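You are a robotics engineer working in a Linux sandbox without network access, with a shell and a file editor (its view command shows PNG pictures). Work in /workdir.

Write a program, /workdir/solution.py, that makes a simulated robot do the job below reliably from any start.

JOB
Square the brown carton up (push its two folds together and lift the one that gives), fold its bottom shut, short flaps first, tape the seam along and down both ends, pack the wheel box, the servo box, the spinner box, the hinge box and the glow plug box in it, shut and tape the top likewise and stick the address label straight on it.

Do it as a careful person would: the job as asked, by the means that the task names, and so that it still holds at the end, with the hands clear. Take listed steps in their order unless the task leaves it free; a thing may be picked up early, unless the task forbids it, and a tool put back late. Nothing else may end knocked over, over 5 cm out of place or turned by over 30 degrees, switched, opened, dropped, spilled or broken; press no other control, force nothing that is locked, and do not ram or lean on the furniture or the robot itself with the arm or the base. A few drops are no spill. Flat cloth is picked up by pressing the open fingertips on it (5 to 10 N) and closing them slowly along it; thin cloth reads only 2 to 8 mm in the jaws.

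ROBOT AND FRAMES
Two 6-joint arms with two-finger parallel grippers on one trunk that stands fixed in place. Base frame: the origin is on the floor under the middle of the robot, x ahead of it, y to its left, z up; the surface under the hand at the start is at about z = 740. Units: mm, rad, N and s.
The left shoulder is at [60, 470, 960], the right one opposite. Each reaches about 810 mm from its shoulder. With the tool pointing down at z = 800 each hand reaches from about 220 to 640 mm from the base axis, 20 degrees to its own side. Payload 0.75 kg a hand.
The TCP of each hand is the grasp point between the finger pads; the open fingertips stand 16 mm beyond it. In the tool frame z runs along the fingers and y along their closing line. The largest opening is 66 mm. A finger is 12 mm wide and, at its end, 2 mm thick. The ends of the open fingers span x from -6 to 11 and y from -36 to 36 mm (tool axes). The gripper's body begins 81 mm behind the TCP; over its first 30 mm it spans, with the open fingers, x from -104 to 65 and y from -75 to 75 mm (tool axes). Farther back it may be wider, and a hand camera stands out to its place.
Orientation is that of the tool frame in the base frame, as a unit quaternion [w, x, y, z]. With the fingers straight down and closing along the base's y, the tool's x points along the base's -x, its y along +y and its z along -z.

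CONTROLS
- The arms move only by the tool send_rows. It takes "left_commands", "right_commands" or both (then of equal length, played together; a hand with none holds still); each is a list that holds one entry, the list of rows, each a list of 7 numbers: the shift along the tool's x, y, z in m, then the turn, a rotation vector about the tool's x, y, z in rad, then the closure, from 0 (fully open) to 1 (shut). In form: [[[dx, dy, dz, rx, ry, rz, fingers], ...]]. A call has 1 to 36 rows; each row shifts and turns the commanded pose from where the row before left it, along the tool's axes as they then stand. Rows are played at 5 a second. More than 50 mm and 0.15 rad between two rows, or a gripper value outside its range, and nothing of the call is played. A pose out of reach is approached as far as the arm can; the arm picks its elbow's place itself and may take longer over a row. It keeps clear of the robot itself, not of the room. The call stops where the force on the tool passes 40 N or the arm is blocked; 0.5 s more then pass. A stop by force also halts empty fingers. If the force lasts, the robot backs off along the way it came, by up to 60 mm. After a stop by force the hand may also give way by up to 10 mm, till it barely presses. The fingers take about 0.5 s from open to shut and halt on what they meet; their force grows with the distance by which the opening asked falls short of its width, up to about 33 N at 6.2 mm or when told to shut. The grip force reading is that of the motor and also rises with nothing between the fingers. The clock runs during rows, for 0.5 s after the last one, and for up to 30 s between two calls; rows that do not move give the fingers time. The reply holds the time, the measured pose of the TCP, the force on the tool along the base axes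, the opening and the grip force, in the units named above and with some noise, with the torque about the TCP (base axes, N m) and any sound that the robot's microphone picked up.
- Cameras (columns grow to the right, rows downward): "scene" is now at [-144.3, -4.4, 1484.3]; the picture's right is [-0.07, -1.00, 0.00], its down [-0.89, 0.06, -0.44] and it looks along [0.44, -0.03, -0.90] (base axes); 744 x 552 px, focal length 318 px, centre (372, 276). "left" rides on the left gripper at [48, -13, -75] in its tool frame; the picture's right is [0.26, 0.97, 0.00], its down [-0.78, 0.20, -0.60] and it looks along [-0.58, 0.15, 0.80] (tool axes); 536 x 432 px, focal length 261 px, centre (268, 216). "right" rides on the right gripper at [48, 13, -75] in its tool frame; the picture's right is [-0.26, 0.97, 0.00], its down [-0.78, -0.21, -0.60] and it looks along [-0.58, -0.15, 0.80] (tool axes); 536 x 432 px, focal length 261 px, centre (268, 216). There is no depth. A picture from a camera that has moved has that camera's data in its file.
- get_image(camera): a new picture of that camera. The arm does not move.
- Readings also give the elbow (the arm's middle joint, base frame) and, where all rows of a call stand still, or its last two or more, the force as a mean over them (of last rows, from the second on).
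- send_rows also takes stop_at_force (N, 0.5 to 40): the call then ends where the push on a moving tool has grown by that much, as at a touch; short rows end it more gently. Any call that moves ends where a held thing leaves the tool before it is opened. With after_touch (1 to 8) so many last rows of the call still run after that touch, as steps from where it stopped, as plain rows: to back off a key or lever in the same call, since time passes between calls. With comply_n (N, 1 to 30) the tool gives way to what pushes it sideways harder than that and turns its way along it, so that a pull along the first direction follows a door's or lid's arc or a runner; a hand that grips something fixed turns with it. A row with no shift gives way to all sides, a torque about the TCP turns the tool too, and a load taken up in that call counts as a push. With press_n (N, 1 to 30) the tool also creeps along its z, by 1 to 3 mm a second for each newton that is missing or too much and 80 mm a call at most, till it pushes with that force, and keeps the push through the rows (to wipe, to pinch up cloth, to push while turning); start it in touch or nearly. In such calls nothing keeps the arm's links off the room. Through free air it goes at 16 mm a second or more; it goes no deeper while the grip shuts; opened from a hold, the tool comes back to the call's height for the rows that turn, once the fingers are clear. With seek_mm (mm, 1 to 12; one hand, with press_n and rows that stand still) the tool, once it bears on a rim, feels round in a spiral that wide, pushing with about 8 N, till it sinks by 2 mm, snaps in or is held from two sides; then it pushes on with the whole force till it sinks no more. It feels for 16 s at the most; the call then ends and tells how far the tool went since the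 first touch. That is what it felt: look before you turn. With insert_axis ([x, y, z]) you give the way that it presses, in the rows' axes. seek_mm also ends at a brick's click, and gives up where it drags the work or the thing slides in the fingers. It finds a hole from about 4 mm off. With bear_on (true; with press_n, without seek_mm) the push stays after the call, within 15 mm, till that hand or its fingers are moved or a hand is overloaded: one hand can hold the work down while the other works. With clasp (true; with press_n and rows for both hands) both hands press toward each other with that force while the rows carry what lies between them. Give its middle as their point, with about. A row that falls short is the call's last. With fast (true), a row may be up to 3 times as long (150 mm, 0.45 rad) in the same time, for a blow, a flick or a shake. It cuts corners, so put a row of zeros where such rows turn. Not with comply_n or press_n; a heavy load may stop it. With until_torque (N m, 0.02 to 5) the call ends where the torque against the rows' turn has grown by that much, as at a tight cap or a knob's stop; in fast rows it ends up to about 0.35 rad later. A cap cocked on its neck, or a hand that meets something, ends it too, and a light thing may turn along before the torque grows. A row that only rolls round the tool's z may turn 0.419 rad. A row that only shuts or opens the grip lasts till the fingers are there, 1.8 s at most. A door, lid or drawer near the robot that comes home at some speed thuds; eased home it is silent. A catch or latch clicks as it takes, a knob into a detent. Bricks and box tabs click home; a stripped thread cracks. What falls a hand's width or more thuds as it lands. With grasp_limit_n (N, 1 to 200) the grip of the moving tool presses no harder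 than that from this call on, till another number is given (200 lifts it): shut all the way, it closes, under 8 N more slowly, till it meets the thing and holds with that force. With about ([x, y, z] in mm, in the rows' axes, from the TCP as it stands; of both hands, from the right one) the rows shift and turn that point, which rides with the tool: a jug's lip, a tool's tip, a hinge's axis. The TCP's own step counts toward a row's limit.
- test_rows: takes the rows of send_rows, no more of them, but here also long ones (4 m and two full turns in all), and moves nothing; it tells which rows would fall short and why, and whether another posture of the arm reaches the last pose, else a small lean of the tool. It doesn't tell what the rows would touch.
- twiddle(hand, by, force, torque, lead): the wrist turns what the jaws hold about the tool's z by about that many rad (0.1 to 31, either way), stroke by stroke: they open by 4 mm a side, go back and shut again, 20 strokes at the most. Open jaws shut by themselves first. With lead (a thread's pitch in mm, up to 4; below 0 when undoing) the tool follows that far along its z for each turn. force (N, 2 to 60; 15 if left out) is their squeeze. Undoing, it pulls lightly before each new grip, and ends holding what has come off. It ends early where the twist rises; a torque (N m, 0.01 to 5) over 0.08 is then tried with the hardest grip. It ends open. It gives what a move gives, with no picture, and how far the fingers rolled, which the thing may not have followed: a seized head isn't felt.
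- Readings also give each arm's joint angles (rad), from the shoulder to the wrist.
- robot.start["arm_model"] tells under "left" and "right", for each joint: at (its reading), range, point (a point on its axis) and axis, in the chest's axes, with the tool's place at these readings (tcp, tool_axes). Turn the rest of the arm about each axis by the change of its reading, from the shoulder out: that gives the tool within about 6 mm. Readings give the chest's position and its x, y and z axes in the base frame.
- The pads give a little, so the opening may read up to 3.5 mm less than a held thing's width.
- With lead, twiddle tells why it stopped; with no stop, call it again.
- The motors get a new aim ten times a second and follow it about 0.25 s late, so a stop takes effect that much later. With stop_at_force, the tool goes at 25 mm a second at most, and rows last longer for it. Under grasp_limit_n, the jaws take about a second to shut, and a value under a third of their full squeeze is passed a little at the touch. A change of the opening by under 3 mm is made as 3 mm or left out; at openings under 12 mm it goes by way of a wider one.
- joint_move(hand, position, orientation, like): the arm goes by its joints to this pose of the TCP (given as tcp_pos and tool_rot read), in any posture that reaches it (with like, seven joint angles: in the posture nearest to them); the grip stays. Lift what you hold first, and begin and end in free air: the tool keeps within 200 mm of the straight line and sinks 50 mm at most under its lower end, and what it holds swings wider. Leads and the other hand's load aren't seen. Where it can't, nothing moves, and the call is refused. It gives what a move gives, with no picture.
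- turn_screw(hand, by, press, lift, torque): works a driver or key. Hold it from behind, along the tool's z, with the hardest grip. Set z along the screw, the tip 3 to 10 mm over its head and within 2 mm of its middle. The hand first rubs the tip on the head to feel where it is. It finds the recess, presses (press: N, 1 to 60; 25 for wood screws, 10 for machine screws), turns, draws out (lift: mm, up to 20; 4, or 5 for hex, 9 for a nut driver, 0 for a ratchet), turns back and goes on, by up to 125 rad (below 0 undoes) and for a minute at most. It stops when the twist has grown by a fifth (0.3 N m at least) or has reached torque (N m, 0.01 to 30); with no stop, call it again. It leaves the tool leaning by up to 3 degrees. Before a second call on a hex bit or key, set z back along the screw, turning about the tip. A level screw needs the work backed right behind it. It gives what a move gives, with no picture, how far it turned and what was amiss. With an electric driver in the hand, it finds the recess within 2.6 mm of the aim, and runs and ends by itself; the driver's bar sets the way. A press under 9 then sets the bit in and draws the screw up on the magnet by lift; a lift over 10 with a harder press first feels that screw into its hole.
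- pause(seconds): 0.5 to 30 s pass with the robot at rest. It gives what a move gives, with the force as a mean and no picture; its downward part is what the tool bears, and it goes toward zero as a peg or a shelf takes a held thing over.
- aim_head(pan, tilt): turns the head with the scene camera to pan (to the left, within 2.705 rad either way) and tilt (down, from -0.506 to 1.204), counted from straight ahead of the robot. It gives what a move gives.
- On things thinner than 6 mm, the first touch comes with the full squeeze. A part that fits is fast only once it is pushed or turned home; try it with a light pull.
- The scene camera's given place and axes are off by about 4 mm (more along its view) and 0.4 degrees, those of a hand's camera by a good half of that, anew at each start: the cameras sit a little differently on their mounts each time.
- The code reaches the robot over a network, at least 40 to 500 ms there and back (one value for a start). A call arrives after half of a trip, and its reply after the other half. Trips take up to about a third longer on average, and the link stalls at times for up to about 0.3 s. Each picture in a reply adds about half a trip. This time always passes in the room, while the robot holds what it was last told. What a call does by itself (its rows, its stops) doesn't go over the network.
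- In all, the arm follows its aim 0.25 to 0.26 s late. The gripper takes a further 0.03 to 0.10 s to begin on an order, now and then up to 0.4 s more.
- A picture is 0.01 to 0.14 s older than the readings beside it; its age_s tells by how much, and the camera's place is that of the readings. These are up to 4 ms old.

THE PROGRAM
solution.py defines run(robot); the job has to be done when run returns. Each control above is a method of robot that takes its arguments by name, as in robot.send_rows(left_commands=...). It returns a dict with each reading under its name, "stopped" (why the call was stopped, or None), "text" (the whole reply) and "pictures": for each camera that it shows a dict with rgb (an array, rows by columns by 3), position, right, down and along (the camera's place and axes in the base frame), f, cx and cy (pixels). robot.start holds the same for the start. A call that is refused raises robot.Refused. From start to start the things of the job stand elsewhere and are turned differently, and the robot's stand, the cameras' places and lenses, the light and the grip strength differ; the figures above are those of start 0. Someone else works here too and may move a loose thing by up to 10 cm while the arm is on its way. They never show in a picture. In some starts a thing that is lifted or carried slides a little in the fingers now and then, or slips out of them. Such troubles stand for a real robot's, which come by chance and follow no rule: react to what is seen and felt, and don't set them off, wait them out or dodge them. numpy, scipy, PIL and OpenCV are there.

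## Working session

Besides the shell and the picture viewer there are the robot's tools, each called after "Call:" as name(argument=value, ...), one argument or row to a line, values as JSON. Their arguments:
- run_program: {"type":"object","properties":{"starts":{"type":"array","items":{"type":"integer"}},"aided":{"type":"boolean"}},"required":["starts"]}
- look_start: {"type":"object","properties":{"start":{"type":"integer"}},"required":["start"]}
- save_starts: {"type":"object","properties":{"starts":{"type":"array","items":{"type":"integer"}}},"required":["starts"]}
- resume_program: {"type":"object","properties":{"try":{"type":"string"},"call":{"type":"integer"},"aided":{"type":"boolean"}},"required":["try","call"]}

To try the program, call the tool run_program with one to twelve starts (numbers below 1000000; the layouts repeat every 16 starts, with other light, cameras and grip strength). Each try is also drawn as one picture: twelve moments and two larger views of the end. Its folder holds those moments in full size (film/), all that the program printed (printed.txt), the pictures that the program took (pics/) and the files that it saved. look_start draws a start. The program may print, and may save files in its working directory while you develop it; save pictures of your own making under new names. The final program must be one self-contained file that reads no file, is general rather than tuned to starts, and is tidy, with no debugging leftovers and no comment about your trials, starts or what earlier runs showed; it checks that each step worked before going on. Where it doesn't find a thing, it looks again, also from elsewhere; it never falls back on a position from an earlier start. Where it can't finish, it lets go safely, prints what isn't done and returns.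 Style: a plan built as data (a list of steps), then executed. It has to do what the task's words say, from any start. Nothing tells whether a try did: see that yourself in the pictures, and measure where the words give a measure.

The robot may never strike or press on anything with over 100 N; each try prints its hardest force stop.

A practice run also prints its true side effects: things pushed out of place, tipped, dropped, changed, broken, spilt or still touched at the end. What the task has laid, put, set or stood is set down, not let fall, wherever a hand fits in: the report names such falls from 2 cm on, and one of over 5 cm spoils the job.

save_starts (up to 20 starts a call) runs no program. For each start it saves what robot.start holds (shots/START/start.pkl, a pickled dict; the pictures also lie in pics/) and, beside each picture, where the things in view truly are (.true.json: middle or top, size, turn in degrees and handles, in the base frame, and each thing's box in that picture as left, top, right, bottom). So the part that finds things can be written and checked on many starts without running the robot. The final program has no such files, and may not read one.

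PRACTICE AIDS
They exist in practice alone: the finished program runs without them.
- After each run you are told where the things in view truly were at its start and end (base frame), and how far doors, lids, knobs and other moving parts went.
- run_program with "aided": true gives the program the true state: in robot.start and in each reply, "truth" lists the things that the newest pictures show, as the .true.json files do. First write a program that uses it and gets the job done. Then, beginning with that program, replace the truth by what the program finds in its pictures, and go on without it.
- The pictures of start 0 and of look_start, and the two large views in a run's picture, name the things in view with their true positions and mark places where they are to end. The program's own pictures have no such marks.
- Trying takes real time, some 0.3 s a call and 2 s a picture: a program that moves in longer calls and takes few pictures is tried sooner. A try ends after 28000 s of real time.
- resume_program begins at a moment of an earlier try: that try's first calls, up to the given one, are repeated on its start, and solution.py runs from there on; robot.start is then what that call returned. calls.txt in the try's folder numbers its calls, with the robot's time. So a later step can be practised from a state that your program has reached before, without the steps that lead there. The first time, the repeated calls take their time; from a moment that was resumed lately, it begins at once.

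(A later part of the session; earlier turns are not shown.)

```bash
cd /workdir && cat src/10_core.py
```

```text
from collections import namedtuple
from copy import copy
from itertools import product

import cv2
import numpy as np
from scipy.optimize import least_squares
from scipy.spatial import cKDTree
from scipy.spatial.transform import Rotation

# Lengths are in mm, angles in rad unless a name or call says degrees. A pose is a 4x4 matrix.

PI = np.pi
X, Y, Z = np.eye(3)
rad, deg = np.radians, np.degrees
norm = np.linalg.norm

BENCH = 740.0


class Trouble(Exception):
    """A step cannot be carried out or has not worked."""


class Mishap(Trouble):
    """The same, with the hands among the things, so that they have to go back the way they came."""


# ---------------------------------------------------------------- geometry

def vec(*values):
    return np.array(values, float)


def unit(v):
    return np.asarray(v, float) / norm(v)


def wrap(angle, period=2 * PI):
    return (angle + period / 2) % period - period / 2


def rot(turn):
    return cv2.Rodrigues(np.asarray(turn, float))[0]


def rot_x(a):
    c, s = np.cos(a), np.sin(a)
    return np.array([[1, 0, 0], [0, c, -s], [0, s, c]])


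def rot_y(a):
    c, s = np.cos(a), np.sin(a)
    return np.array([[c, 0, s], [0, 1, 0], [-s, 0, c]])


def rot_z(a):
    c, s = np.cos(a), np.sin(a)
    return np.array([[c, -s, 0], [s, c, 0], [0, 0, 1]])


def turn_of(matrix):
    return Rotation.from_matrix(matrix[:3, :3]).as_rotvec()


def pose(place=(0, 0, 0), axes=np.eye(3)):
    result = np.eye(4)
    result[:3, :3], result[:3, 3] = axes, place
    return result


def inverse(p):
    return pose(-p[:3, :3].T @ p[:3, 3], p[:3, :3].T)


def apply(p, points):
    return np.asarray(points, float) @ p[:3, :3].T + p[:3, 3]


def shifted(p, by):
    return pose(p[:3, 3] + by, p[:3, :3])


def turned(p, turn, about):
    return pose(about, rot(turn)) @ pose(-np.asarray(about, float)) @ p


def blend(a, b, share):
    return pose(a[:3, 3] + share * (b[:3, 3] - a[:3, 3]), a[:3, :3] @ rot(share * turn_of(inverse(a) @ b)))


def gap(a, b):
    """Distance and angle between two poses."""
    return norm(a[:3, 3] - b[:3, 3]), norm(turn_of(inverse(a) @ b))


def between(keys, parts=4):
    """Rows of numbers in even steps from each key row to the next."""
    keys = np.array(keys, float)
    return [keys[0]] + [a + (b - a) * (k + 1) / parts for a, b in zip(keys, keys[1:]) for k in range(parts)]


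def heading(angle):
    return vec(np.cos(angle), np.sin(angle), 0)


def yaw_of(v):
    return np.arctan2(v[1], v[0])


def tool_axes(along, x=None, y=None):
    """Tool axes with the fingers along a direction, and its x or its y as near as can be to a given one."""
    z = unit(along)
    x = unit(np.cross(y, z)) if x is None else unit(x - z * (x @ z))
    return np.column_stack([x, np.cross(z, x), z])


def tool_at(point, axes, tip=(0, 0, 0)):
    """The tool pose that puts a point of the tool (given in its own frame) at a point in the room."""
    return pose(point - axes @ np.asarray(tip, float), axes)


def spins(angles, axis):
    """Rotation matrices about one base axis, for an array of angles."""
    i, j = (axis + 1) % 3, (axis + 2) % 3
    m = np.zeros(angles.shape + (3, 3))
    m[..., axis, axis], m[..., i, i], m[..., j, j] = 1, np.cos(angles), np.cos(angles)
    m[..., j, i], m[..., i, j] = np.sin(angles), -np.sin(angles)
    return m


def box_distance(frame, half, points):
    """Signed distance of points from a box."""
    beyond = np.abs(apply(inverse(frame), points)) - half
    return norm(np.maximum(beyond, 0), axis=-1) + np.minimum(beyond.max(-1), 0)


def block(low, high, frame=np.eye(4)):
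    """A box as its frame and half sizes, from two opposite corners in some frame."""
    return frame @ pose((vec(*high) + low) / 2), (vec(*high) - low) / 2


# ---------------------------------------------------------------- one arm

STAND = block((-420, -900, 0), (178, 900, 833))
UPPER_ARM, FOREARM, HAND = vec(59.55, 0, 300), 300.0, 199.75
JOINT_LOW = vec(-3.054, -1.815, 0.035, -3.054, -1.832, -3.054)
JOINT_HIGH = vec(3.054, 1.221, 3.106, 3.054, 2.199, 3.054)
JOINT_STIFFNESS = vec(220, 400, 400, 150, 150, 80)  # N m a radian
FULL_OPENING = 66.0


def hand_balls(width):
    """Balls (x, y, z, radius in the tool frame) that cover a hand."""
    fingers = [(2, side * (width / 2 + out), z, radius) for side in (1, -1)
               for out, z, radius in ((1, 11, 9), (5, -8, 14), (10, -33, 20), (14, -61, 27))]
    rail = [(x, y, -96, 25) for x in (-12, 17) for y in (-57, -19, 19, 57)]
    cameras = [(-82, 0, -112, 40), (-45, 0, -120, 26), (48, 0, -85, 28)]
    return np.array(fingers + rail + cameras + [(0, 0, z, 42) for z in (-135, -170, -200)], float)


class Arm:
    """Kinematics, calibration and friction model of one arm. Joint vectors are as the motors read them."""

    def __init__(self, side, start):
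        self.side = side
        self.sign = 1 if side == 'right' else -1
        self.shoulder = vec(*start['arm_model'][side]['point'][1]) + vec(*start['chest position']).round()
        self.errors = np.zeros(18)  # joint zeros (6), base shift and turn (6), camera shift and turn (6)
        self.take(start)
        self.restart()
        self.closure = 0.0
        self.hold(None)

    def take(self, reply):
        w, x, y, z = reply[self.side + '_tool_rot']
        self.read_pose = pose(reply[self.side + '_tcp_pos'], Rotation.from_quat([x, y, z, w]).as_matrix())
        self.joints = np.delete(reply[self.side + '_joint angles'], 2)
        self.width, self.force = reply[self.side + '_width'], vec(*reply[self.side + '_ft_force'])

    def hold(self, name, grasp=np.eye(4), balls=(), way_back=()):
        """Notes what the hand carries: the tool's pose and covering balls (x, y, z, radius) in the thing's frame,
        and the poses by which it is put back, the last of them after the fingers have opened."""
        self.held, self.grasp, self.load, self.way_back = name, grasp, np.reshape(balls, (-1, 4)), list(way_back)
        self.girth = self.width

    def restart(self):
        """The commanded pose has become the measured one."""
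        self.commanded = self.read_pose.copy()
        self.aim = self.joints.copy()
        self.lean = np.zeros(6)
        self.trim = np.zeros(6)

    def chain(self, q):
        """Elbow, wrist and tool pose of the ideal arm."""
        s = self.sign
        upper = rot_z(s * q[0]) @ rot_y(q[1])
        fore = upper @ rot_y(q[2])
        elbow = self.shoulder + upper @ UPPER_ARM
        wrist = elbow + FOREARM * fore[:, 2]
        axes = fore @ rot_z(s * q[3]) @ rot_y(q[4]) @ rot_z(s * q[5])
        return elbow, wrist, pose(wrist + HAND * axes[:, 2], axes)

    def ideal(self, q):
        return self.chain(q)[2]

    def balls(self, q, width=None):
        """Centres and radii of balls that cover the arm and its load, for an array of joint vectors."""
        q, s = q + self.errors[:6], self.sign
        upper = spins(s * q[..., 0], 2) @ spins(q[..., 1], 1)
        fore = upper @ spins(q[..., 2], 1)
        axes = fore @ spins(s * q[..., 3], 2) @ spins(q[..., 4], 1) @ spins(s * q[..., 5], 2)
        above = self.shoulder + vec(0.5, 0.75, 1)[:, None] * (upper @ UPPER_ARM)[..., None, :]
        links = above[..., -1:, :] + np.linspace(60, FOREARM, 5)[:, None] * fore[..., None, :, 2]
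        load = np.c_[apply(inverse(self.grasp), self.load[:, :3]), self.load[:, 3]]
        hand = np.vstack([hand_balls(self.width if width is None else width), load])
        held = links[..., -1:, :] + (hand[:, :3] + HAND * Z) @ np.swapaxes(axes, -1, -2)
        centres = apply(self.base_error(self.errors), np.concatenate([above, links, held], -2))
        return centres, np.r_[[48] * 3, [40] * 5, hand[:, 3]]

    def give(self, q, direction):
        """By how many mm the tool yields to each newton along a direction."""
        levers = [(self.ideal(q + step) - self.ideal(q))[:3, 3] @ direction for step in 0.001 * np.eye(6)]
        return 1000 * (np.square(levers) / JOINT_STIFFNESS).sum()

    def base_error(self, errors):
        return shifted(turned(np.eye(4), errors[9:12], self.shoulder), errors[6:9])

    def true(self, q, errors=None):
        errors = self.errors if errors is None else errors
        return self.base_error(errors) @ self.ideal(q + errors[:6])

    @property
    def at(self):
        """Where the tool truly is."""
        return self.true(self.joints) @ inverse(self.ideal(self.joints)) @ self.read_pose

    @property
    def goal(self):
        """Where the tool is meant to be."""
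        return self.true(self.aim)

    def postures(self, target):
        """The joint vectors (wrist bent one way or the other) that put the tool at a true pose."""
        p, s = inverse(self.base_error(self.errors)) @ target, self.sign
        w = p[:3, 3] - HAND * p[:3, 2] - self.shoulder
        upper = norm(UPPER_ARM)
        cosine = (w @ w - upper ** 2 - FOREARM ** 2) / (2 * upper * FOREARM)
        if abs(cosine) > 0.995:
            return []
        bend, kink = np.arccos(cosine), np.arctan2(UPPER_ARM[0], UPPER_ARM[2])
        slope = np.arctan2(np.hypot(w[0], w[1]), w[2])
        lift = slope - np.arctan2(FOREARM * np.sin(bend), upper + FOREARM * np.cos(bend)) - kink
        m = (rot_z(yaw_of(w)) @ rot_y(lift + bend + kink)).T @ p[:3, :3]
        return [vec(s * yaw_of(w), lift, bend + kink, s * np.arctan2(k * m[1, 2], k * m[0, 2]),
                    k * np.arccos(np.clip(m[2, 2], -1, 1)), s * np.arctan2(k * m[2, 1], -k * m[2, 0]))
                - self.errors[:6] for k in (1, -1)]

    @staticmethod
    def slack(q):
        return min((q - JOINT_LOW).min(), (JOINT_HIGH - q).min())

    def follow(self, poses, q=None):
        """The joints along a run of true poses, or None where the arm cannot follow it."""
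        q, track = self.aim if q is None else q, []
        for p in poses:
            options = [q + wrap(option - q) for option in self.postures(p)]
            if not options:
                return None
            q = min(options, key=lambda option: np.abs(option - q).sum())
            if self.slack(q) < 0.02:
                return None
            track.append(q)
        return track

    def ways(self, poses):
        """The joint tracks by which the arm can follow a run of true poses, each with how awkward it is."""
        if not poses or not all(self.postures(p) for p in poses):
            return []
        dense = poses[:1] + [blend(a, b, k / 3) for a, b in zip(poses, poses[1:]) for k in (1, 2, 3)]
        tracks = filter(None, (self.follow(dense, wrap(q)) for q in self.postures(poses[0])))
        return [(self.awkwardness(np.array(track)), np.array(track)) for track in tracks]

    def awkwardness(self, track):
        travel = np.abs(np.diff(track, axis=0, prepend=[self.aim])).sum()
        cramped, straight = 0.25 - self.slack(track), 0.35 - np.abs(track[:, 4]).min()
        stretched = 0.55 - track[:, 2].min()
        return 0.3 * travel + 30 * max(0, cramped) + 30 * max(0, straight) + 15 * max(0, stretched)

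    def command_for(self, q):
        """Aims at these joints; returns the joints to command, given that each trails by its friction."""
        self.lean = np.clip(self.lean + (q - self.aim) / 0.0015, -1, 1)
        self.aim = q
        reach = norm((self.chain(q)[1] - self.shoulder)[:2])
        rising = vec(-3, 2, 0, -3, -2, -4)
        falling = vec(2, 18 + 0.048 * reach, 15, 4, 4.5, 2)
        lag = (rising + falling + self.lean * (rising - falling)) / 2000
        return np.clip(q - lag - self.trim, JOINT_LOW + 0.004, JOINT_HIGH - 0.004)


# ---------------------------------------------------------------- both arms and the head

ROW_TIME, ROWS_PER_CALL = 0.2, 36
MARGIN = 25.0


def closure_for(width):
    return float(np.clip(1 - width / FULL_OPENING, 0, 1))


def choices(**values):
    """All combinations of some named values, each with a handicap that grows the later its values are listed."""
    combinations = product(*(enumerate(listed) for listed in values.values()))
    table = [(sum(rank for rank, _ in combination), dict(zip(values, (value for _, value in combination))))
             for combination in combinations]
    return sorted(table, key=lambda entry: entry[0])


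# Something that one hand does, or two in step. make(cell, arm, **option) gives a hand's run of poses; two hands take
# the same of the shared options. On their way the hands keep clear of all that they are not meant to touch.
Motion = namedtuple('Motion', 'make sides width touched shared options')
# One way for an arm to make a motion: the option taken, its run of poses, its joint track and what it costs.
Way = namedtuple('Way', 'option run track cost')
BOTH = 'left right'


def motion(sides, width, touched=('carton',), shared=choices(), **options):
    return lambda make: Motion(make, sides.split(), width, touched, shared, choices(**options))


def legs(ways, first, last=None):
    """Part of each arm's run."""
    return {arm: way.run[first:last] for arm, way in ways.items()}


class Body:
    """Moves the arms to true poses."""

    def __init__(self, robot):
        self.robot = robot
        self.left, self.right = Arm('left', robot.start), Arm('right', robot.start)
        self.arms = (self.left, self.right)
        self.heard = ''
        self.trail = []  # each arm's joints and closure, row by row, since the hands were last in free air

    def surroundings(self):
        return {'bench': block((-500, -1500, 0), (1300, 1500, BENCH - 20)), 'own stand': STAND,
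                'own head': block((-320, -150, 1380), (-60, 150, 1600))}

    def obstacles(self, *touched):
        """Everything known that the hands have to keep clear of, as boxes by name."""
        return {name: box for name, box in self.surroundings().items() if name not in touched}

    def other(self, arm):
        return self.left if arm is self.right else self.right

    def call(self, control, **arguments):
        try:
            reply = getattr(self.robot, control)(**arguments)
        except self.robot.Refused as refusal:
            raise Trouble(f'{control} was refused: {refusal}')
        if 'left_tcp_pos' in reply:
            for arm in self.arms:
                arm.take(reply)
        self.heard += ''.join(line for line in reply['text'].splitlines() if line.startswith('heard'))
        return reply

    def wait(self, seconds):
        self.call('pause', seconds=seconds)

    def go_by_joints(self, arm, q):
        target = arm.ideal(q)
        x, y, z, w = Rotation.from_matrix(target[:3, :3]).as_quat().tolist()
        reply = self.call('joint_move', hand=arm.side, position=target[:3, 3].tolist(), orientation=[w, x, y, z],
                          like=np.insert(q, 2, 0).tolist())
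        arm.restart()
        self.trail = []
        if reply['stopped']:
            raise Trouble(f"the {arm.side} arm was stopped: {reply['stopped']}")
        arm.commanded = target

    def anchor(self, arm):
        """Makes the commanded pose known again, with the hand in free air."""
        self.go_by_joints(arm, arm.joints - vec(0, 0.015, 0.005, 0, 0, 0))

    def play(self, tracks, widths=None):
        """Plays joint tracks, one entry a row."""
        count = max(len(track) for track in tracks.values())
        tracks = {arm: list(track) + [track[-1]] * (count - len(track)) for arm, track in tracks.items()}
        poses, closures, strides, before = {}, {}, [], {arm: (arm.aim, arm.closure) for arm in self.arms}
        for arm, track in tracks.items():
            strides.append(np.abs(np.diff(track, axis=0, prepend=[arm.aim])).max(1))
            poses[arm] = [arm.commanded] + [arm.ideal(arm.command_for(q)) for q in track]
            width = (widths or {}).get(arm)
            closures[arm] = ([arm.closure] * count if width is None else
                             [closure_for(w) for w in np.broadcast_to(width, count)])
        trail = [before] + [{**before, **{arm: (tracks[arm][i], closures[arm][i]) for arm in tracks}} for i in range(count)]
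        rows = {arm: [] for arm in tracks}
        for i in range(count):
            steps = [gap(p[i], p[i + 1]) for p in poses.values()]
            parts = int(max(*(max(d / 49, a / 0.147) for d, a in steps), np.max(strides, 0)[i] / 0.28)) + 1
            for arm, p in poses.items():
                for k in range(parts):
                    step = inverse(blend(p[i], p[i + 1], k / parts)) @ blend(p[i], p[i + 1], (k + 1) / parts)
                    rows[arm].append([*(step[:3, 3] / 1000).tolist(), *turn_of(step).tolist(), closures[arm][i]])
        for first in range(0, len(rows[arm]), ROWS_PER_CALL):
            commands = {arm.side + '_commands': [rows[arm][first:first + ROWS_PER_CALL]] for arm in tracks}
            reply = self.call('send_rows', **commands)
            for arm in tracks:
                arm.closure = commands[arm.side + '_commands'][0][-1][6]
            stop = reply['stopped'] or next((key for key in reply if 'out of reach' in key), None)
            if stop:
                for arm in tracks:
                    arm.restart()
                self.trail += trail[:1 + np.argmin([sum(norm(row[arm][0] - arm.joints) for arm in tracks) for row in trail])]
                raise Mishap(f'a move was cut short: {stop}')
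        self.trail += trail
        for arm in tracks:
            arm.commanded = poses[arm][-1]

    def retrace(self):
        """Undoes what the hands, fingers and all, have done since they were last in free air."""
        trail, self.trail = self.trail[::-1], []
        if trail:
            self.play({arm: [row[arm][0] for row in trail] for arm in self.arms},
                      {arm: [FULL_OPENING * (1 - row[arm][1]) for row in trail] for arm in self.arms})
        for arm in self.arms:
            if arm.closure < 1 or arm.width < arm.girth - 6:
                arm.hold(None)
            self.anchor(arm)

    def move(self, routes, speed=150, widths=None, dwell=0):
        """Follows routes of true poses in straight lines, the arms keeping step.
        The speed, and a hand's width, is one number or one for each pose of the route."""
        routes = {arm: [arm.goal] + (route if isinstance(route, list) else [route]) for arm, route in routes.items()}
        poses, done = {arm: [] for arm in routes}, []
        count = max(len(route) for route in routes.values()) - 1
        for i, pace in enumerate(np.broadcast_to(speed, count)):
            ends = {arm: (route[min(i, len(route) - 1)], route[min(i + 1, len(route) - 1)])
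                    for arm, route in routes.items()}
            time = max(max(d / pace, a / 0.65) for d, a in (gap(*leg) for leg in ends.values()))
            shares = np.linspace(0, 1, max(1, int(np.ceil(time / ROW_TIME - 0.05))) + 1)[1:]
            done += list(i + shares)
            for arm, leg in ends.items():
                poses[arm] += [blend(*leg, share) for share in shares]
        tracks = {arm: arm.follow(poses[arm]) for arm in routes}
        for arm, track in tracks.items():
            if track is None:
                raise Mishap(f'the {arm.side} arm cannot reach {routes[arm][-1][:3, 3].round()}')
        widths = {arm: np.interp(done + done[-1:] * dwell, 1 + np.arange(np.size(w)), np.ravel(w))
                  for arm, w in (widths or {}).items()}
        self.play({arm: track + [track[-1]] * dwell for arm, track in tracks.items()}, widths)

    def grip(self, widths, rows=4):
        self.play({arm: [arm.aim] * rows for arm in widths}, widths)

    def settle(self, *arms, within=1.2, tries=2):
        """Works off what is left between where the hands are and where they are meant to be."""
        for _ in range(tries):
            off = [arm for arm in arms if gap(arm.at, arm.goal)[0] > within]
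            if not off:
                return
            for arm in off:
                miss = arm.joints - arm.aim
                moved = np.abs(miss) > 0.0012
                same_way = moved & (np.sign(-miss) == np.sign(arm.lean))
                arm.trim = np.clip(arm.trim + np.where(same_way, miss, 0), -0.06, 0.06)
                arm.lean = np.where(moved, np.sign(-miss), arm.lean)
            self.play({arm: [arm.aim] * 2 for arm in off})

    def gaps(self, arm, track, width, obstacles, others):
        """How near an arm's track comes to each obstacle, and to the other arm on its track."""
        centres, radii = arm.balls(track, width)
        gaps = {name: (box_distance(*box, centres) - radii).min() for name, box in obstacles.items()}
        if len(others):
            far_centres, far_radii = self.other(arm).balls(np.array(others), width)
            spans = norm(centres[::3, :, None] - far_centres[::3, None], axis=-1) - radii[:, None] - far_radii
            gaps['other arm'] = spans.min()
        return gaps

    def best_way(self, arm, make, options, width, obstacles, others=()):
        """Of the runs that the options give, the one that suits the arm best and leaves it most room."""
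        best = None
        for handicap, option in options:
            if best and handicap + 1 > best.cost:
                break
            run = make(self, arm, **option)
            for awkwardness, track in arm.ways(run):
                gaps = vec(*self.gaps(arm, track, width, obstacles, others).values())
                cost = handicap + awkwardness + 0.4 * np.maximum(0, 12 - gaps).sum()
                if gaps.min() > -12 and (best is None or cost < best.cost):
                    best = Way(option, run, track, cost)
        return best

    def weigh(self, action, **details):
        """The least cost at which a motion can be made, and each arm's way in it."""
        arms, obstacles = [getattr(self, side) for side in action.sides], self.obstacles(*action.touched)
        least, best = np.inf, None
        for handicap, common in action.shared:
            if handicap + 2 > least:
                break
            ways, others = {}, [self.other(arms[0]).aim] if len(arms) == 1 and 'other arm' not in action.touched else ()
            for arm in arms:
                options = [(rank, {**option, **common, **details}) for rank, option in action.options]
                way = self.best_way(arm, action.make, options, action.width, obstacles, others)
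                if not way:
                    break
                ways[arm], others = way, way.track
            cost = handicap + sum(way.cost for way in ways.values())
            if len(ways) == len(arms) and cost < least:
                least, best = cost, ways
        return least, best

    def choose(self, action, **details):
        ways = self.weigh(action, **details)[1]
        if not ways:
            raise Trouble(f'no way is found for the {action.make.__name__.replace("_", " ")}')
        return ways

    def supposing(self, **changes):
        """A copy to plan with, in which some things are otherwise."""
        supposed = copy(self)
        vars(supposed).update(changes)
        return supposed

    def visit(self, targets, widths=None):
        """Swings each hand that can get there to the best of some poses. Returns the arms that went."""
        ways = {arm: self.best_way(arm, lambda *_, target: [target], choices(target=poses), None, self.obstacles())
                for arm, poses in targets.items()}
        ways = {arm: way for arm, way in ways.items() if way}
        if ways:
            self.trail = []
            self.swing(ways, widths)
        return list(ways)

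    def pinch(self, name, widths, tolerance):
        """Shuts hands on a thing, of which each is to find a known width between its fingers."""
        self.grip(dict.fromkeys(widths, 0))
        if any(abs(arm.width - width) > tolerance for arm, width in widths.items()):
            raise Mishap(f'the fingers have missed the {name}')

    def make_sure_of(self, arm):
        """Checks, in free air, that a hand still has what it took."""
        name = arm.held
        if arm.width < arm.girth - 6:
            arm.hold(None)
            raise Trouble(f'the {name} has slipped out of the fingers')

    def put_back(self, arm):
        """Sets down what a hand holds where it was taken from."""
        route, ways = arm.way_back, arm.ways(arm.way_back)
        if not ways:
            raise Trouble(f'no way is found to put the {arm.held} back')
        cost, track = min(ways, key=lambda way: way[0])
        self.trail = []
        self.swing({arm: Way(None, route, track, cost)})
        self.move({arm: route[1:-1]}, speed=np.linspace(160, 90, len(route) - 2), dwell=1)
        self.grip({arm: arm.girth + 18})
        arm.hold(None)
        self.move({arm: route[-1]})

    def detour(self, arm, end, others):
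        """A short, smooth curve of joint vectors to the end that keeps clear of everything known."""
        boxes = [*self.obstacles().values(), block((-500, -1500, 0), (1300, 1500, BENCH + 55))]
        far_centres, far_radii = self.other(arm).balls(np.array(others))
        far = cKDTree(far_centres.reshape(-1, 3))

        def clearance(q):
            centres, radii = arm.balls(q)
            spans, which = far.query(centres, distance_upper_bound=150)
            gaps = [spans - np.take(far_radii, which, mode='wrap')] + [box_distance(*box, centres) for box in boxes]
            return (np.min(gaps, axis=0) - radii).min(-1)

        s = np.linspace(0, 1, 33)[:, None]
        straight = arm.aim + s * (end - arm.aim)
        bumps = np.hstack([3 * s * (1 - s) ** 2, 3 * s ** 2 * (1 - s)])
        first, last = clearance(straight[[0, -1]])
        wanted = np.minimum(MARGIN, np.minimum(first + 150 * s, last + 150 * (1 - s))).ravel()

        def judge(bends):
            curves = straight + bumps @ bends
            short = np.maximum(0, wanted - clearance(curves))
            beyond = np.maximum(0, np.maximum(JOINT_LOW + 0.02 - curves, curves - JOINT_HIGH + 0.02))
            length = norm(np.diff(curves, axis=1) * (2, 2, 1.5, 1, 1, 1), axis=2).sum(1)
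            return length + 0.04 * short.sum(1) + 0.1 * short.max(1) + 50 * beyond.sum((1, 2)), short.max(1)

        dice = np.random.default_rng(0)
        best = np.zeros((2, 6))
        for spread in (0.3, 0.7, 1.2):
            if judge(best[None])[1][0] < 6:
                return straight + bumps @ best
            middle, scatter = np.tile(vec(0, -0.3, -0.1, 0, 0, 0), (2, 1)), np.full((2, 6), spread)
            for _ in range(8):
                bends = np.concatenate([[best], middle + scatter * dice.normal(size=(31, 2, 6))])
                elite = bends[np.argsort(judge(bends)[0])[:6]]
                best, middle, scatter = elite[0], elite.mean(0), 0.5 * scatter + 0.5 * elite.std(0)
        if judge(best[None])[1][0] > MARGIN - 6:
            raise Trouble(f'the {arm.side} arm finds no free way to {arm.true(end)[:3, 3].round()}')
        return straight + bumps @ best

    def swing(self, ways, widths=None, speed=240, turning=0.7):
        """Goes through free air to where each arm's way begins."""
        tracks = {}
        for arm, way in ways.items():
            other = self.other(arm)
            others = tracks.get(other, [other.aim, ways[other].track[0] if other in ways else other.aim])
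            curve = self.detour(arm, way.track[0], others)
            poses = [arm.ideal(q) for q in curve]
            steps = np.array([gap(a, b) for a, b in zip(poses, poses[1:])]) / (speed, turning)
            times = np.maximum(steps.max(1), np.abs(np.diff(curve, axis=0)).max(1) / (1.7 * turning))
            clock = np.r_[0, np.cumsum(times + 1e-6)]
            ticks = np.linspace(0, clock[-1], int(np.ceil(clock[-1] / ROW_TIME)) + 1)
            tracks[arm] = np.column_stack([np.interp(ticks, clock, joint) for joint in curve.T])
        for arm, track in tracks.items():
            straight = np.flatnonzero(np.abs(track[:, 4]) < 0.25)
            if len(straight) and track[:, 4].min() < 0 < track[:, 4].max():
                # Rows cannot lead a wrist through its straight position, so the robot's joint move does that stretch.
                self.play({arm: track[:straight[0] + 1]}, widths)
                self.go_by_joints(arm, track[straight[-1]])
                tracks[arm] = track[straight[-1]:]
        self.play({arm: track[min(1, len(track) - 1):] for arm, track in tracks.items()}, widths)
        for arm in ways:
            if np.abs(arm.joints - arm.aim).max() > 0.3:
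                self.go_by_joints(arm, arm.aim)
```

```bash
cd /workdir && cat src/40_cell.py src/50_carton.py
```

```text
# ---------------------------------------------------------------- the robot with what it knows of the bench

HEAD_PAN, HEAD_TILT = -0.1, 0.9
FRONT_EDGE, LEFT_EDGE, LEAFLET_FOOT = -170, 595, 145  # in the mat's frame

# From where (x, y, z) a hand's camera looks at which point (x, y) of the mat, y toward the arm's own side, and
# the camera's roll in degrees. They differ so that every joint's zero shows.
OUTLOOKS = [(-110, 150, 290, 30, 50, -160), (-180, 330, 310, -90, 200, -140), (-40, 340, 230, -90, 90, -70),
            (-170, 190, 240, -10, 80, -50), (-130, 190, 280, -40, 190, 50), (-110, 120, 300, -50, 30, 80),
            (-170, 350, 270, 10, 200, 70), (-30, 380, 280, 10, 30, 120)]


class Cell(Body):
    """Looks for the things of the job and remembers where they are."""

    def __init__(self, robot):
        super().__init__(robot)
        self.mounts = {arm: View(robot.start['pictures'][arm.side], arm).mount for arm in self.arms}
        self.head_errors = np.zeros(6)
        self.greys = {}
        self.doubtful = self.mat = self.carton = self.gun = self.label = self.label_on_top = None
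        self.boxes = {}  # those on the bench: frame and size as they lie
        self.tape_begun = False
        self.attempt = 0  # how often the present step has failed

    @property
    def taping_place(self):
        """Where the right arm can run the gun over the carton, clear of the leaflet and of the bench's front edge."""
        return vec(np.clip(380, self.mat[0, 3] - 85, self.mat[0, 3] - 20), -90, rad(135))

    @property
    def packing_place(self):
        """Where the left arm can reach all over the carton's floor."""
        x, shoulder = np.clip(355, self.mat[0, 3] - 85, self.mat[0, 3] - 20), self.left.shoulder
        return vec(x, shoulder[1] - np.sqrt(540 ** 2 - (x - shoulder[0]) ** 2), rad(67))

    def leaflet(self, thickness):
        return block((0, -210, 0), (thickness, 210, 320), self.mat @ pose((LEAFLET_FOOT, 20, 0), rot_y(0.42)))

    def surroundings(self):
        known = super().surroundings()
        if self.mat is not None:
            known['leaflet'] = self.leaflet(80)
            known['wall'] = block((275, -1500, 0), (600, 1500, 1500), self.mat)
            known['side table'] = block((-400, -1400, 0), (300, -660, 110), self.mat)
        if self.carton:
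            known['carton'] = self.carton.bounds
        if self.gun is not None and self.right.held != 'tape gun':
            known['gun handle'] = block((-58, -12, -GUN_HEIGHT), (80, 12, 18), self.gun)
            known['gun head'] = block((76, -46, -GUN_HEIGHT), (250, 82, 27), self.gun)
        if self.label is not None:
            known['feeder'] = block(FEEDER[0, 0], FEEDER[0, -1], self.label)
            known['label'] = block(-LABEL_HALF - Z, LABEL_HALF + Z, self.label)
        for name, (frame, lie) in self.boxes.items():
            if name != self.left.held:
                known[name] = block(lie * (-0.5, -0.5, 0), lie * (0.5, 0.5, 1), frame)
        return known

    def look(self, arm=None):
        """A view from an arm's camera, or from the head."""
        camera, self.trail = arm.side if arm else 'scene', []
        picture = self.call('get_image', camera=camera)['pictures'][camera]
        centres, radii = zip(*(each.balls(each.joints) for each in self.arms))
        view = View(picture, arm, (np.vstack(centres), np.concatenate(radii)))
        if self.mat is not None:
            view.screens = (STAND, self.leaflet(20))
        if not arm:
            view.pose = view.placed(self.head_errors)
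            view.doubtful = view.doubtful if self.doubtful is None else self.doubtful
        return view.balance(self.greys[camera]) if camera in self.greys else view

    def camera_at(self, arm, eye, target, roll):
        """The tool pose from which the hand's camera looks at a target."""
        return pose(eye, tool_axes(target - eye, y=heading(roll))) @ inverse(self.mounts[arm])

    def park(self, *arms):
        """Takes empty hands up and to the sides, out of the head's view of the bench."""
        spots = {arm: [pose((330, -arm.sign * 420, 1080), tool_axes(-Z, x=x)) for x in (-X, arm.sign * Y, X)]
                 for arm in arms or self.arms if not arm.held and gap(arm.goal, pose((330, -arm.sign * 420, 1080)))[0] > 5}
        self.visit(spots)

    def hands_are_clear(self):
        return all(not arm.held and min(self.gaps(arm, arm.joints[None], None, self.obstacles(), ()).values()) > 30
                   for arm in self.arms)

    def find(self, name, finder, arm, near):
        """What a finder makes of the head's view; failing that, with the hands out of the way; failing that, of an
        arm's views from several sides of a point."""
        def views():
            yield self.look()
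            self.park()
            yield self.look()
            toward = yaw_of(arm.shoulder - near)
            for turn in (0, 0.8, -0.8):
                eye = near + 130 * heading(toward + turn) + 300 * Z
                if not arm.held and self.visit({arm: [self.camera_at(arm, eye, near, toward + turn + roll)
                                                      for roll in (PI, 2, -2, 0)]}, {arm: FULL_OPENING}):
                    yield self.look(arm)

        for view in views():
            found = finder(view)
            if found is not None:
                return found
        raise Trouble(f'the {name} is not to be seen')

    def see_carton(self, *others):
        """Finds the carton, which is about as it is taken to be, or in one of some other states."""
        self.carton = self.find('carton', lambda view: find_carton(view, (self.carton, *others)),
                                self.right, self.carton.base[:3, 3])
        return self.carton

    def carton_stays(self):
        """Whether the carton is still where it was last seen; if not, it is found again."""
        seen = self.carton.fitted(self.look())
        distance, angle = gap(seen.frame, self.carton.frame)
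        if seen.support > 0.55 and distance < 7 and angle < 0.07:
            return True
        self.park()
        self.see_carton()
        return False

    def box_in(self, view, name, region):
        if self.carton:
            view.doubtful = np.maximum(view.doubtful, view.covered_by(self.carton.shape, 3))
        return find_box(view, name, region, self.mat)

    def see_box(self, name, view=None):
        region = self.mat @ pose((60, 200, 0)), (260, 420)
        self.boxes[name] = (view and self.box_in(view, name, region)) or self.find(
            name, lambda seen: self.box_in(seen, name, region), self.left, apply(self.mat, (0, 380, 0)))

    def see_gun(self):
        region = self.mat @ pose((90, -440, 0)), (200, 170)
        self.gun = self.find('tape gun', lambda view: find_gun(view, region), self.right, region[0][:3, 3])

    def see_label(self):
        region = self.mat @ pose((120, -320, 0)), (170, 100)
        self.label = self.find('label', lambda view: find_label(view, region), self.right, region[0][:3, 3])

    def approach(self, action, stays=None, **details):
        """Swings to the start of the best ways and looks whether the thing to be handled (the carton, unless another
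        look is given) stays where it was. Plans anew if not. Returns the ways, with their runs brought up to date."""
        for _ in range(3):
            ways, self.trail = self.choose(action, **details), []
            self.swing(ways, {arm: action.width for arm in ways if not arm.held})
            if (stays or self.carton_stays)():
                return {arm: way._replace(run=action.make(self, arm, **way.option)) for arm, way in ways.items()}
        raise Trouble(f'the {action.touched[0]} keeps turning up elsewhere')


def survey(cell):
    """Finds the mat and the flat carton, and calibrates the cameras and arms by them."""
    for arm in cell.arms:
        cell.anchor(arm)
    cell.call('aim_head', pan=HEAD_PAN, tilt=HEAD_TILT)
    cell.park()
    scene = cell.look()
    cell.greys['scene'] = bench_grey([scene])
    cell.mat = find_mat(scene.balance(cell.greys['scene']))
    cell.carton = Carton('lying', plan_of(cell.mat), FLAT)
    if cell.carton.sought(scene).support < 0.5:
        raise Trouble('the flat carton is not to be seen')
    cell.carton = cell.carton.sought(scene)
    views = []
    for x, y, z, to_x, to_y, roll in OUTLOOKS:
        x = max(x, 235 - cell.mat[0, 3])  # nearer than that, a hand would meet its own shoulder
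        spots = {arm: [cell.camera_at(arm, apply(cell.mat, (x, -arm.sign * y, z)),
                                      apply(cell.mat, (to_x, -arm.sign * to_y, 0)), -arm.sign * rad(roll))]
                 for arm in cell.arms}
        views += [cell.look(arm) for arm in cell.visit(spots)]
    for arm in cell.arms:
        cell.greys[arm.side] = bench_grey([view for view in views if view.arm is arm])
    views = [scene] + [view.balance(cell.greys[view.arm.side]) for view in views]
    cell.mat, errors, agreeing = calibrate(views, cell.mat, cell.carton.plan)
    if agreeing['scene'] < 80 or min(agreeing[arm.side] for arm in cell.arms) < 400:
        raise Trouble('the cameras do not agree on the mat')
    cell.head_errors = errors['scene']
    for arm in cell.arms:
        arm.errors = errors[arm.side]
    cell.park()


def find_things(cell):
    """Finds the things of the job, and notes what else looks like card to the head."""
    scene = cell.look()
    cell.see_carton()
    for name in BOXES:
        cell.see_box(name, scene)
    cell.see_gun()
    cell.see_label()
    drawings = (cardlike(scene) > 0.3) & (scene.covered_by(cell.carton.shape, 4) == 0)
    drawings &= scene.covered_by(apply(cell.leaflet(20)[0], SIGNS * cell.leaflet(20)[1])[None]) > 0
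    cell.doubtful = np.float32(cv2.dilate(np.uint8(drawings), np.ones((7, 7), np.uint8)))
# ---------------------------------------------------------------- squaring the carton up

TIP = vec(2.5, 0, 17)  # the middle of the shut fingertips in the tool frame

# The angle at the left fold, how far the tips press in (inf: by the whole push), the share of the sideways shift, speed.
OPENING = [(2, -8, 0, 40), (2, -8, 0, 40), (2, np.inf, 0, 25), (2, np.inf, 0, 25), (17, np.inf, 0, 40),
           (17, np.inf, 0, 40), (25, 9, 0, 80), (35, 5, 0.15, 80), (45, 3, 0.35, 80), (60, 2, 0.7, 80), (75, 2, 1, 80), (90, 2, 1, 80)]
# Card springs back, so it is then bent on past square by raising the left fold about the bottom right one.
OVERBENDING = [0, 10, 20, 30, 40, 46]


def opening_keys(carton):
    start = deg(carton.corner)
    return OPENING if start < 8 else [(start, -8, 0, 40), (start, 6, 0, 30)] + [k for k in OPENING if k[0] > start + 5]


@motion(BOTH, 0, shared=choices(offset=(0, -18, 18, -34, 34)), facing=(1, -1), skew=(0, -15, 15))
def push_on_the_folds(cell, arm, offset, skew, facing, level=0, deepest=12):
    """The shut hands feel for the bench beside the folds, push the folds together, raise the right one and bend the
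    carton on. The level corrects a hand's height; deepest is how far the tips press in."""
    carton = cell.carton
    frame = carton.base @ pose((0, (WIDTH * np.cos(carton.corner) - LENGTH) / 2, 0))
    shift = np.clip(apply(frame, LENGTH / 2 * Y)[1] - max(-85, cell.mat[1, 3] - 70), -50, 110)

    def tip(left, right):
        y, z, tilt = left if arm is cell.left else right
        along = rot_z(rad(skew)) @ vec(0, arm.sign * np.sin(rad(tilt)), -np.cos(rad(tilt)))
        return frame @ tool_at(vec(offset, y, z + level), tool_axes(along, x=facing * heading(rad(skew))),
                               TIP + 2 * arm.sign * facing * Y)

    def opened(angle, press, share):
        press = min(press, deepest)
        fold = vec(-share * shift - WIDTH * np.cos(rad(angle)), CARD + WIDTH * np.sin(rad(angle)))
        push = press * unit(vec(LENGTH - share * shift, CARD) - fold) + (0, 2 * (angle < 20))
        return tip((LENGTH - share * shift - press, np.interp(angle, (17, 30, 45), (1.5, 5, 9)),
                    np.interp(angle, (60, 90), (31, 43))), (*(fold + push), np.interp(angle, (45, 90), (40, 55))))

    def bent(angle, out=0, up=0):
        return tip((LENGTH * np.cos(rad(angle)) + 1.5 + out - shift, LENGTH * np.sin(rad(angle)) + 17.5 + up,
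                    np.interp(angle, (0, 20), (45, 60))), (-1.5 - out - shift, WIDTH + 4.5 + 0.6 * up, 60))

    side, rise = -WIDTH * np.cos(carton.corner) - 12, WIDTH * np.sin(carton.corner)
    heights = ((60, 60), (-4, -4), (7, 16)) if carton.corner < rad(8) else [(z, z + rise) for z in (60, 7, 7)]
    run = [tip((LENGTH + 12, left, 31), (side, right, 40)) for left, right in heights]
    run += [opened(*key[:3]) for key in opening_keys(carton)]
    run += [bent(angle) for angle in OVERBENDING + OVERBENDING[-2:0:-1]]
    return run + [bent(2, 3, -4), bent(0, 20, 6), bent(0, 50, 46)]


def square_up(cell):
    ways, runs = cell.approach(push_on_the_folds), {}
    cell.move(legs(ways, 1, 2), speed=60, dwell=2)
    deepest = (19 + 3 * cell.attempt) * np.mean([arm.give(arm.aim, cell.carton.base[:3, 1]) for arm in ways])
    log('   deepest', deepest)
    for arm, way in ways.items():
        touch = apply(arm.at, TIP + 2 * arm.sign * way.option['facing'] * Y)[2] - BENCH - 2.2
        level = np.clip(touch, -6, 8) if cell.carton.corner < rad(8) else 0
        runs[arm] = push_on_the_folds.make(cell, arm, **way.option, level=level, deepest=deepest)
    speeds = [60] + [key[3] for key in opening_keys(cell.carton)] + [50, 50, 50, 70, 70, 70]
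    middle = np.mean([apply(run[-2], TIP) for run in runs.values()], 0)
    middle -= ways[cell.left].option['offset'] * cell.carton.base[:3, 0]
    cell.move({arm: run[2:2 + len(speeds)] for arm, run in runs.items()}, speeds)
    cell.carton = Carton('lying', (*middle[:2], cell.carton.plan[2]), rad(86))
    cell.wait(16)
    cell.move({arm: run[2 + len(speeds):] for arm, run in runs.items()}, speed=85)


def is_squared(cell):
    return cell.see_carton(*(cell.carton.but(corner=corner) for corner in (1.1, 0.7, 0.35, FLAT))).corner > rad(78)


@motion('right', 0, facing=(1, -1), tilt=(0, -12), turn=(0, 90))
def nudge_of_the_flat_carton(cell, _, offset, travel, facing, tilt, turn):
    axes = tool_axes(np.tan(rad(tilt)) * Y - Z, x=facing * heading(rad(turn)))
    edge = -(LENGTH + WIDTH) / 2 - 2 - 7 * bool(turn)
    return [cell.carton.base @ tool_at(vec(offset, edge + y, z), axes, TIP)
            for y, z in ((-12, 70), (-12, 4), (travel, 4), (travel - 10, 70))]


def nudged(carton, offset, travel):
    """The flat carton after a push on its right edge, some way from the middle."""
    share = travel / (offset ** 2 + 120 ** 2)
    return carton.but(plan=plan_of(carton.base @ pose(120 ** 2 * share * Y, rot_z(offset * share))))


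def needed_nudge(cell):
    """The push that gives both hands room at the flat carton's folds, or None if they have it."""
    def cost(nudge):
        supposed = cell.supposing(boxes={}, carton=nudged(cell.carton, **nudge))
        return supposed.weigh(push_on_the_folds)[0] + nudge['travel'] / 15 + 40 * max(0, -supposed.carton.plan[2] - 0.05)

    if cell.carton.corner > FLAT or cost({'offset': 0, 'travel': 0}) < 22:
        return None
    return min((nudge for _, nudge in choices(offset=(-90, -45, 0), travel=(40, 70, 100))), key=cost)


def nudge_carton(cell, nudge):
    ways = cell.approach(nudge_of_the_flat_carton, **nudge)
    cell.move(legs(ways, 1, 2), speed=80)
    cell.settle(cell.right)
    cell.move(legs(ways, 2), speed=[50, 120])
    cell.carton = nudged(cell.carton, **nudge)
    cell.park()
    cell.see_carton()


# ---------------------------------------------------------------- moving the carton

@motion('right', 44, tilt=(15, 25, 35), lag=(10, 17), swerve=(20, 10, 30), facing=(1, -1))
def lift_by_the_flap(cell, _, tilt, lag, swerve, facing):
    """The hand pinches the upper flap at the lying carton's mouth and tips it up about its far lower edge."""
    carton, place = cell.carton, cell.taping_place
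    side = WIDTH / 2 * heading(carton.corner)
    edge, pinch = side + vec(0, CARD, -126), -side + vec(10, -CARD / 2, 110)
    first, last = apply(carton.frame, edge), apply(carton.but(stance='bottom up', plan=place).frame, edge)
    last -= 24 * heading(place[2] - rad(105))  # the flap bends and slides in the fingers, and lets the carton run ahead
    room = cell.mat[0, 3] + LEAFLET_FOOT - first[0]

    def raised(angle, lift):
        share = ramp(angle, np.interp(room, (20, 70), (8, 28)), 85)
        yaw = rot_z(carton.plan[2] + share * (place[2] - PI / 2 - carton.plan[2]))
        held = tool_at(first + share * (last - first) + lift * Z, yaw @ rot_y(rad(angle)) @ LYING, edge)
        hand = yaw @ rot_y(rad(np.clip(angle, tilt, 90 - lag)))
        return pose(apply(held, pinch), hand @ tool_axes(heading(rad(swerve)), y=facing * Z))

    grasp, end = raised(0, 0), raised(90, 0)
    return ([shifted(grasp, -50 * grasp[:3, 2]), grasp] + [raised(angle, 10) for angle in range(15, 91, 15)]
            + [end, shifted(end, -45 * end[:3, 2])])


def stand_up(cell):
    if cell.carton.stance != 'lying':
        return shift_carton(cell, cell.taping_place)
    arm, ways = cell.right, cell.approach(lift_by_the_flap)
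    cell.move(legs(ways, 1, 2), speed=80)
    cell.pinch('flap', {arm: 6}, 5)
    cell.move(legs(ways, 2, -1), speed=[150] * 6 + [50])
    cell.carton = cell.carton.but(stance='bottom up', plan=cell.taping_place, flaps=(0, 0, 0, 0))
    cell.grip({arm: 36})
    cell.move(legs(ways, -1))


def stands_at(cell, place):
    return norm(cell.carton.plan[:2] - place[:2]) < 22 and abs(wrap(cell.carton.plan[2] - place[2])) < rad(9)


def is_stood_up(cell):
    fallen = cell.carton.but(stance='lying', plan=cell.carton.plan - (0, 0, PI / 2))
    return cell.see_carton(*[fallen] * (cell.carton.stance != 'lying')).stance != 'lying' and stands_at(cell, cell.taping_place)


@motion(BOTH, 40, facing=(1, -1), lean=(0, 15, -15, 30, -30))
def carry_by_the_flaps(cell, arm, place, facing, lean):
    """Both hands pinch the upright short flaps and slide the carton to a place."""
    def pinch(frame, up=0):
        axes = rot_z(cell.carton.corner - PI / 2) @ tool_axes(-Z - np.tan(rad(lean)) * Y, y=facing * X)
        return frame @ pose((-arm.sign * (LENGTH + CARD) / 2, 0, 108 + up), axes)

    first, last = cell.carton.frame, cell.carton.but(plan=place).frame
    return ([pinch(first, 55), pinch(first)] + [pinch(blend(first, last, k / 4), 4) for k in range(5)]
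            + [pinch(last), pinch(last, 55)])


def shift_carton(cell, place):
    ways = cell.approach(carry_by_the_flaps, place=place)
    cell.move(legs(ways, 1, 2), speed=100)
    cell.pinch('flaps', dict.fromkeys(cell.arms, 6), 5)
    cell.move(legs(ways, 2, -1), speed=80)
    cell.carton = cell.carton.but(plan=place)
    cell.grip(dict.fromkeys(cell.arms, 30))
    cell.move(legs(ways, -1))


def bring_to_taping(cell):
    shift_carton(cell, cell.taping_place)


def is_at_taping(cell):
    cell.see_carton()
    return stands_at(cell, cell.taping_place)


# The share of the way, the roll, the height of the grip, the hands' tilt, how far they press, the speed.
TURNING = [(0, 0, 152, 33, -45, 0), (0, 0, 108, 33, -8, 100), (0, 0, 108, 33, 10, 30), (0, 0, 108, 33, 10, 30),
           (0.1, 0, 170, 25, 10, 100), (0.2, 20, 200, 20, 10, 100), (0.3, 50, 205, 12, 10, 120),
           (0.4, 90, 205, 0, 10, 120), (0.5, 130, 205, -12, 10, 120), (0.7, 160, 200, -22, 10, 120),
           (0.9, 180, 160, -28, 10, 120), (1, 180, 108, -33, 10, 100), (1, 180, 80, -33, 10, 40),
           (1, 180, 80, -33, -12, 30)]
DIAGONAL = np.arctan2(WIDTH / 2 + CARD, LENGTH / 2 + CARD)


@motion(BOTH, FULL_OPENING, shared=choices(direction=(1, -1)), steeper=(0, 6, 12))
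def roll_over(cell, arm, direction, steeper):
    """Open fingers take two opposite corners between them, and roll the carton over about that diagonal."""
    first, last = cell.carton.plan - (0, 0, DIAGONAL), cell.packing_place + (0, 0, DIAGONAL)
    out, run = -arm.sign * X, []
    for share, roll, height, tilt, press, _ in TURNING:
        frame = on_bench(*(first + share * (last - first))) @ pose(height * Z, rot_x(direction * rad(roll)))
        axes = tool_axes(-Z * np.tan(rad(tilt + steeper * (share == 0))) - out, x=Z)
        run.append(frame @ tool_at((107.4 - press) * out - arm.sign * 12.4 * Y, axes,
                                   TIP + np.interp(tilt, (-10, 10), (-8.5, 8.5)) * X))
    return run + [shifted(run[-1], -70 * run[-1][:3, 2])]


def turn_over(cell):
    if cell.carton.stance == 'upright':
        return shift_carton(cell, cell.packing_place)
    cell.move(legs(cell.approach(roll_over), 1), speed=[key[5] for key in TURNING[1:]] + [80])
    cell.carton = Carton('upright', cell.packing_place, PI - cell.carton.corner)


def is_upright(cell):
    unturned = Carton('bottom up', cell.taping_place, flaps=[PI / 2] * 4)
    return cell.see_carton(unturned).stance == 'upright' and stands_at(cell, cell.packing_place)


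# ---------------------------------------------------------------- the flaps

SHORT, LONG = [1, 3], [0, 2]

# The flap's angle, the fingertip's distance from its crease and from its middle, and the hand's outward tilt.
SHORT_FOLD = [(0, 60, 8, 15), (20, 60, 8, 15), (40, 60, 8, 16), (60, 60, 10, 20), (75, 58, 14, 22), (90, 56, 18, 22),
              (110, 55, 25, 17), (130, 55, 25, 13), (145, 55, 25, 8), (160, 55, 25, 3), (172, 55, 25, 0)]


def on_flap(out, angle, radius, off=0):
    """A point off a flap's outer face in the carton's frame, given the side it is on and its fold in degrees."""
    hinge = out * (LENGTH / 2, WIDTH / 2, 0) + (SHORT_HINGE if out[0] else LONG_HINGE) * Z
    c, s = np.cos(rad(angle)), np.sin(rad(angle))
    return hinge + radius * (c * Z - s * out) + (CARD + off) * (c * out + s * Z)


def leading_edge(tilt, angle, facing):
    """The edge of the fingertips that meets a flap which is folded by an angle, with the hand tilted outward."""
    return TIP + 8.5 * facing * np.interp(tilt + angle, (80, 100), (1, -1)) * X


def with_flaps(carton, which, angle):
    flaps = carton.flaps.copy()
    flaps[which] = rad(angle)
    return carton.but(flaps=flaps)


@motion(BOTH, 30, side=(1, -1), lean=(22, 29))
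def short_fold(cell, arm, deepest, side, lean):
    """The fingers go astride a short flap and push it with the outer one's pad, for on their slippery ends the open
    carton would shear away. They take it so far down that it springs back no higher than level."""
    out, start = -arm.sign * X, max(0, deg(cell.carton.flaps[SHORT].min()))

    def pad(angle, radius, aside, tilt, off=0):
        axes = tool_axes(np.tan(rad(lean)) * side * Y - Z - np.tan(rad(tilt)) * out, x=-side * Y)
        point = on_flap(out, np.clip(angle, start, deepest), radius, off) + aside * side * Y
        return cell.carton.frame @ tool_at(point, axes, TIP + (8.5, 15 * np.sign(axes[:, 1] @ out), 0))

    folding = [pad(*key) for key in SHORT_FOLD]
    astride = pad(*SHORT_FOLD[0], off=11)
    return [shifted(astride, 45 * Z), astride] + folding + folding[-2:4:-1] + [shifted(folding[5], 70 * Z)]


def fold_short_flaps(cell, deepest, hold):
    ways, count = cell.approach(short_fold, deepest=deepest), 2 + len(SHORT_FOLD)
    cell.move(legs(ways, 1, count), speed=[90] + [55] * 9 + [40] * 2)
    cell.wait(hold)
    cell.carton = with_flaps(cell.carton, SHORT, 92)
    cell.move(legs(ways, count), speed=90)


def short_flaps_are_in(cell, *_):
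    return cell.see_carton(*(with_flaps(cell.carton, SHORT, angle) for angle in (50, 5))).flaps[SHORT].min() > rad(75)


@motion(BOTH, 0, facing=(1, -1), tilt=(3, 10, 18), lean=(0, -10, -20))
def long_fold(cell, arm, facing, tilt, lean):
    out = arm.sign * Y
    start = min(deg(cell.carton.flaps[0 if arm is cell.right else 2]), 30)
    keys = [(start, 100, 30), (start, 62, 20)]
    keys += [(start + share * (60 - start), 60 - 8 * share, 0) for share in (0, 0.25, 0.5, 0.75, 1)]
    keys += [(80, 48, 0), (97, 48, 0), (45, 55, 15), (20, 100, 25)]
    tilt, lean = (40 - tilt, lean) if arm is cell.right else (22 - tilt / 2, 45 + lean)
    axes = tool_axes(-Z - np.tan(rad(tilt)) * out - np.tan(rad(lean)) * X, x=-facing * out)
    return [cell.carton.frame @ tool_at(on_flap(out, *key), axes, leading_edge(tilt, key[0], facing)) for key in keys]


def fold_long_flaps(cell):
    ways = cell.approach(long_fold)
    cell.move(legs(ways, 1, -2), speed=[100, 60] + [50] * 4 + [40] * 2, dwell=8)
    cell.carton = with_flaps(cell.carton, LONG, 46)
    cell.move(legs(ways, -2), speed=[80, 120])


def long_flaps_are_in(cell):
    return cell.see_carton().flaps[LONG].min() > rad(30)


@motion(BOTH, 0, lean=(28, 22, 34, 40))
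def push_outward(cell, arm, lean):
    out = -arm.sign * Y
    keys = [(0, 115, 22), (0, 58, 22), (0, 58, 4), (20, 58, 3), (40, 58, 2), (60, 58, 0), (80, 58, 0), (95, 58, 0),
            (95, 58, 0), (95, 58, 0), (70, 58, 0), (45, 62, 10), (15, 125, 10)]
    return [cell.carton.frame @ tool_at(
        on_flap(out, -angle, radius, -CARD - off),
        tool_axes(arm.sign * np.tan(rad(lean)) * X - Z - np.interp(angle, (60, 120), (0.16, 0)) * out, x=arm.sign * X),
        TIP) for angle, radius, off in keys]


def spread_long_flaps(cell):
    """Bends the long flaps outward, to make room for a hand in the carton."""
    cell.move(legs(cell.approach(push_outward), 1), speed=[80] * 6 + [40] * 3 + [100] * 3)
    cell.carton = with_flaps(cell.carton, LONG, -50)


def long_flaps_are_out(cell):
    return cell.see_carton(with_flaps(cell.carton, LONG, -10)).flaps[LONG].max() < rad(-36)
```

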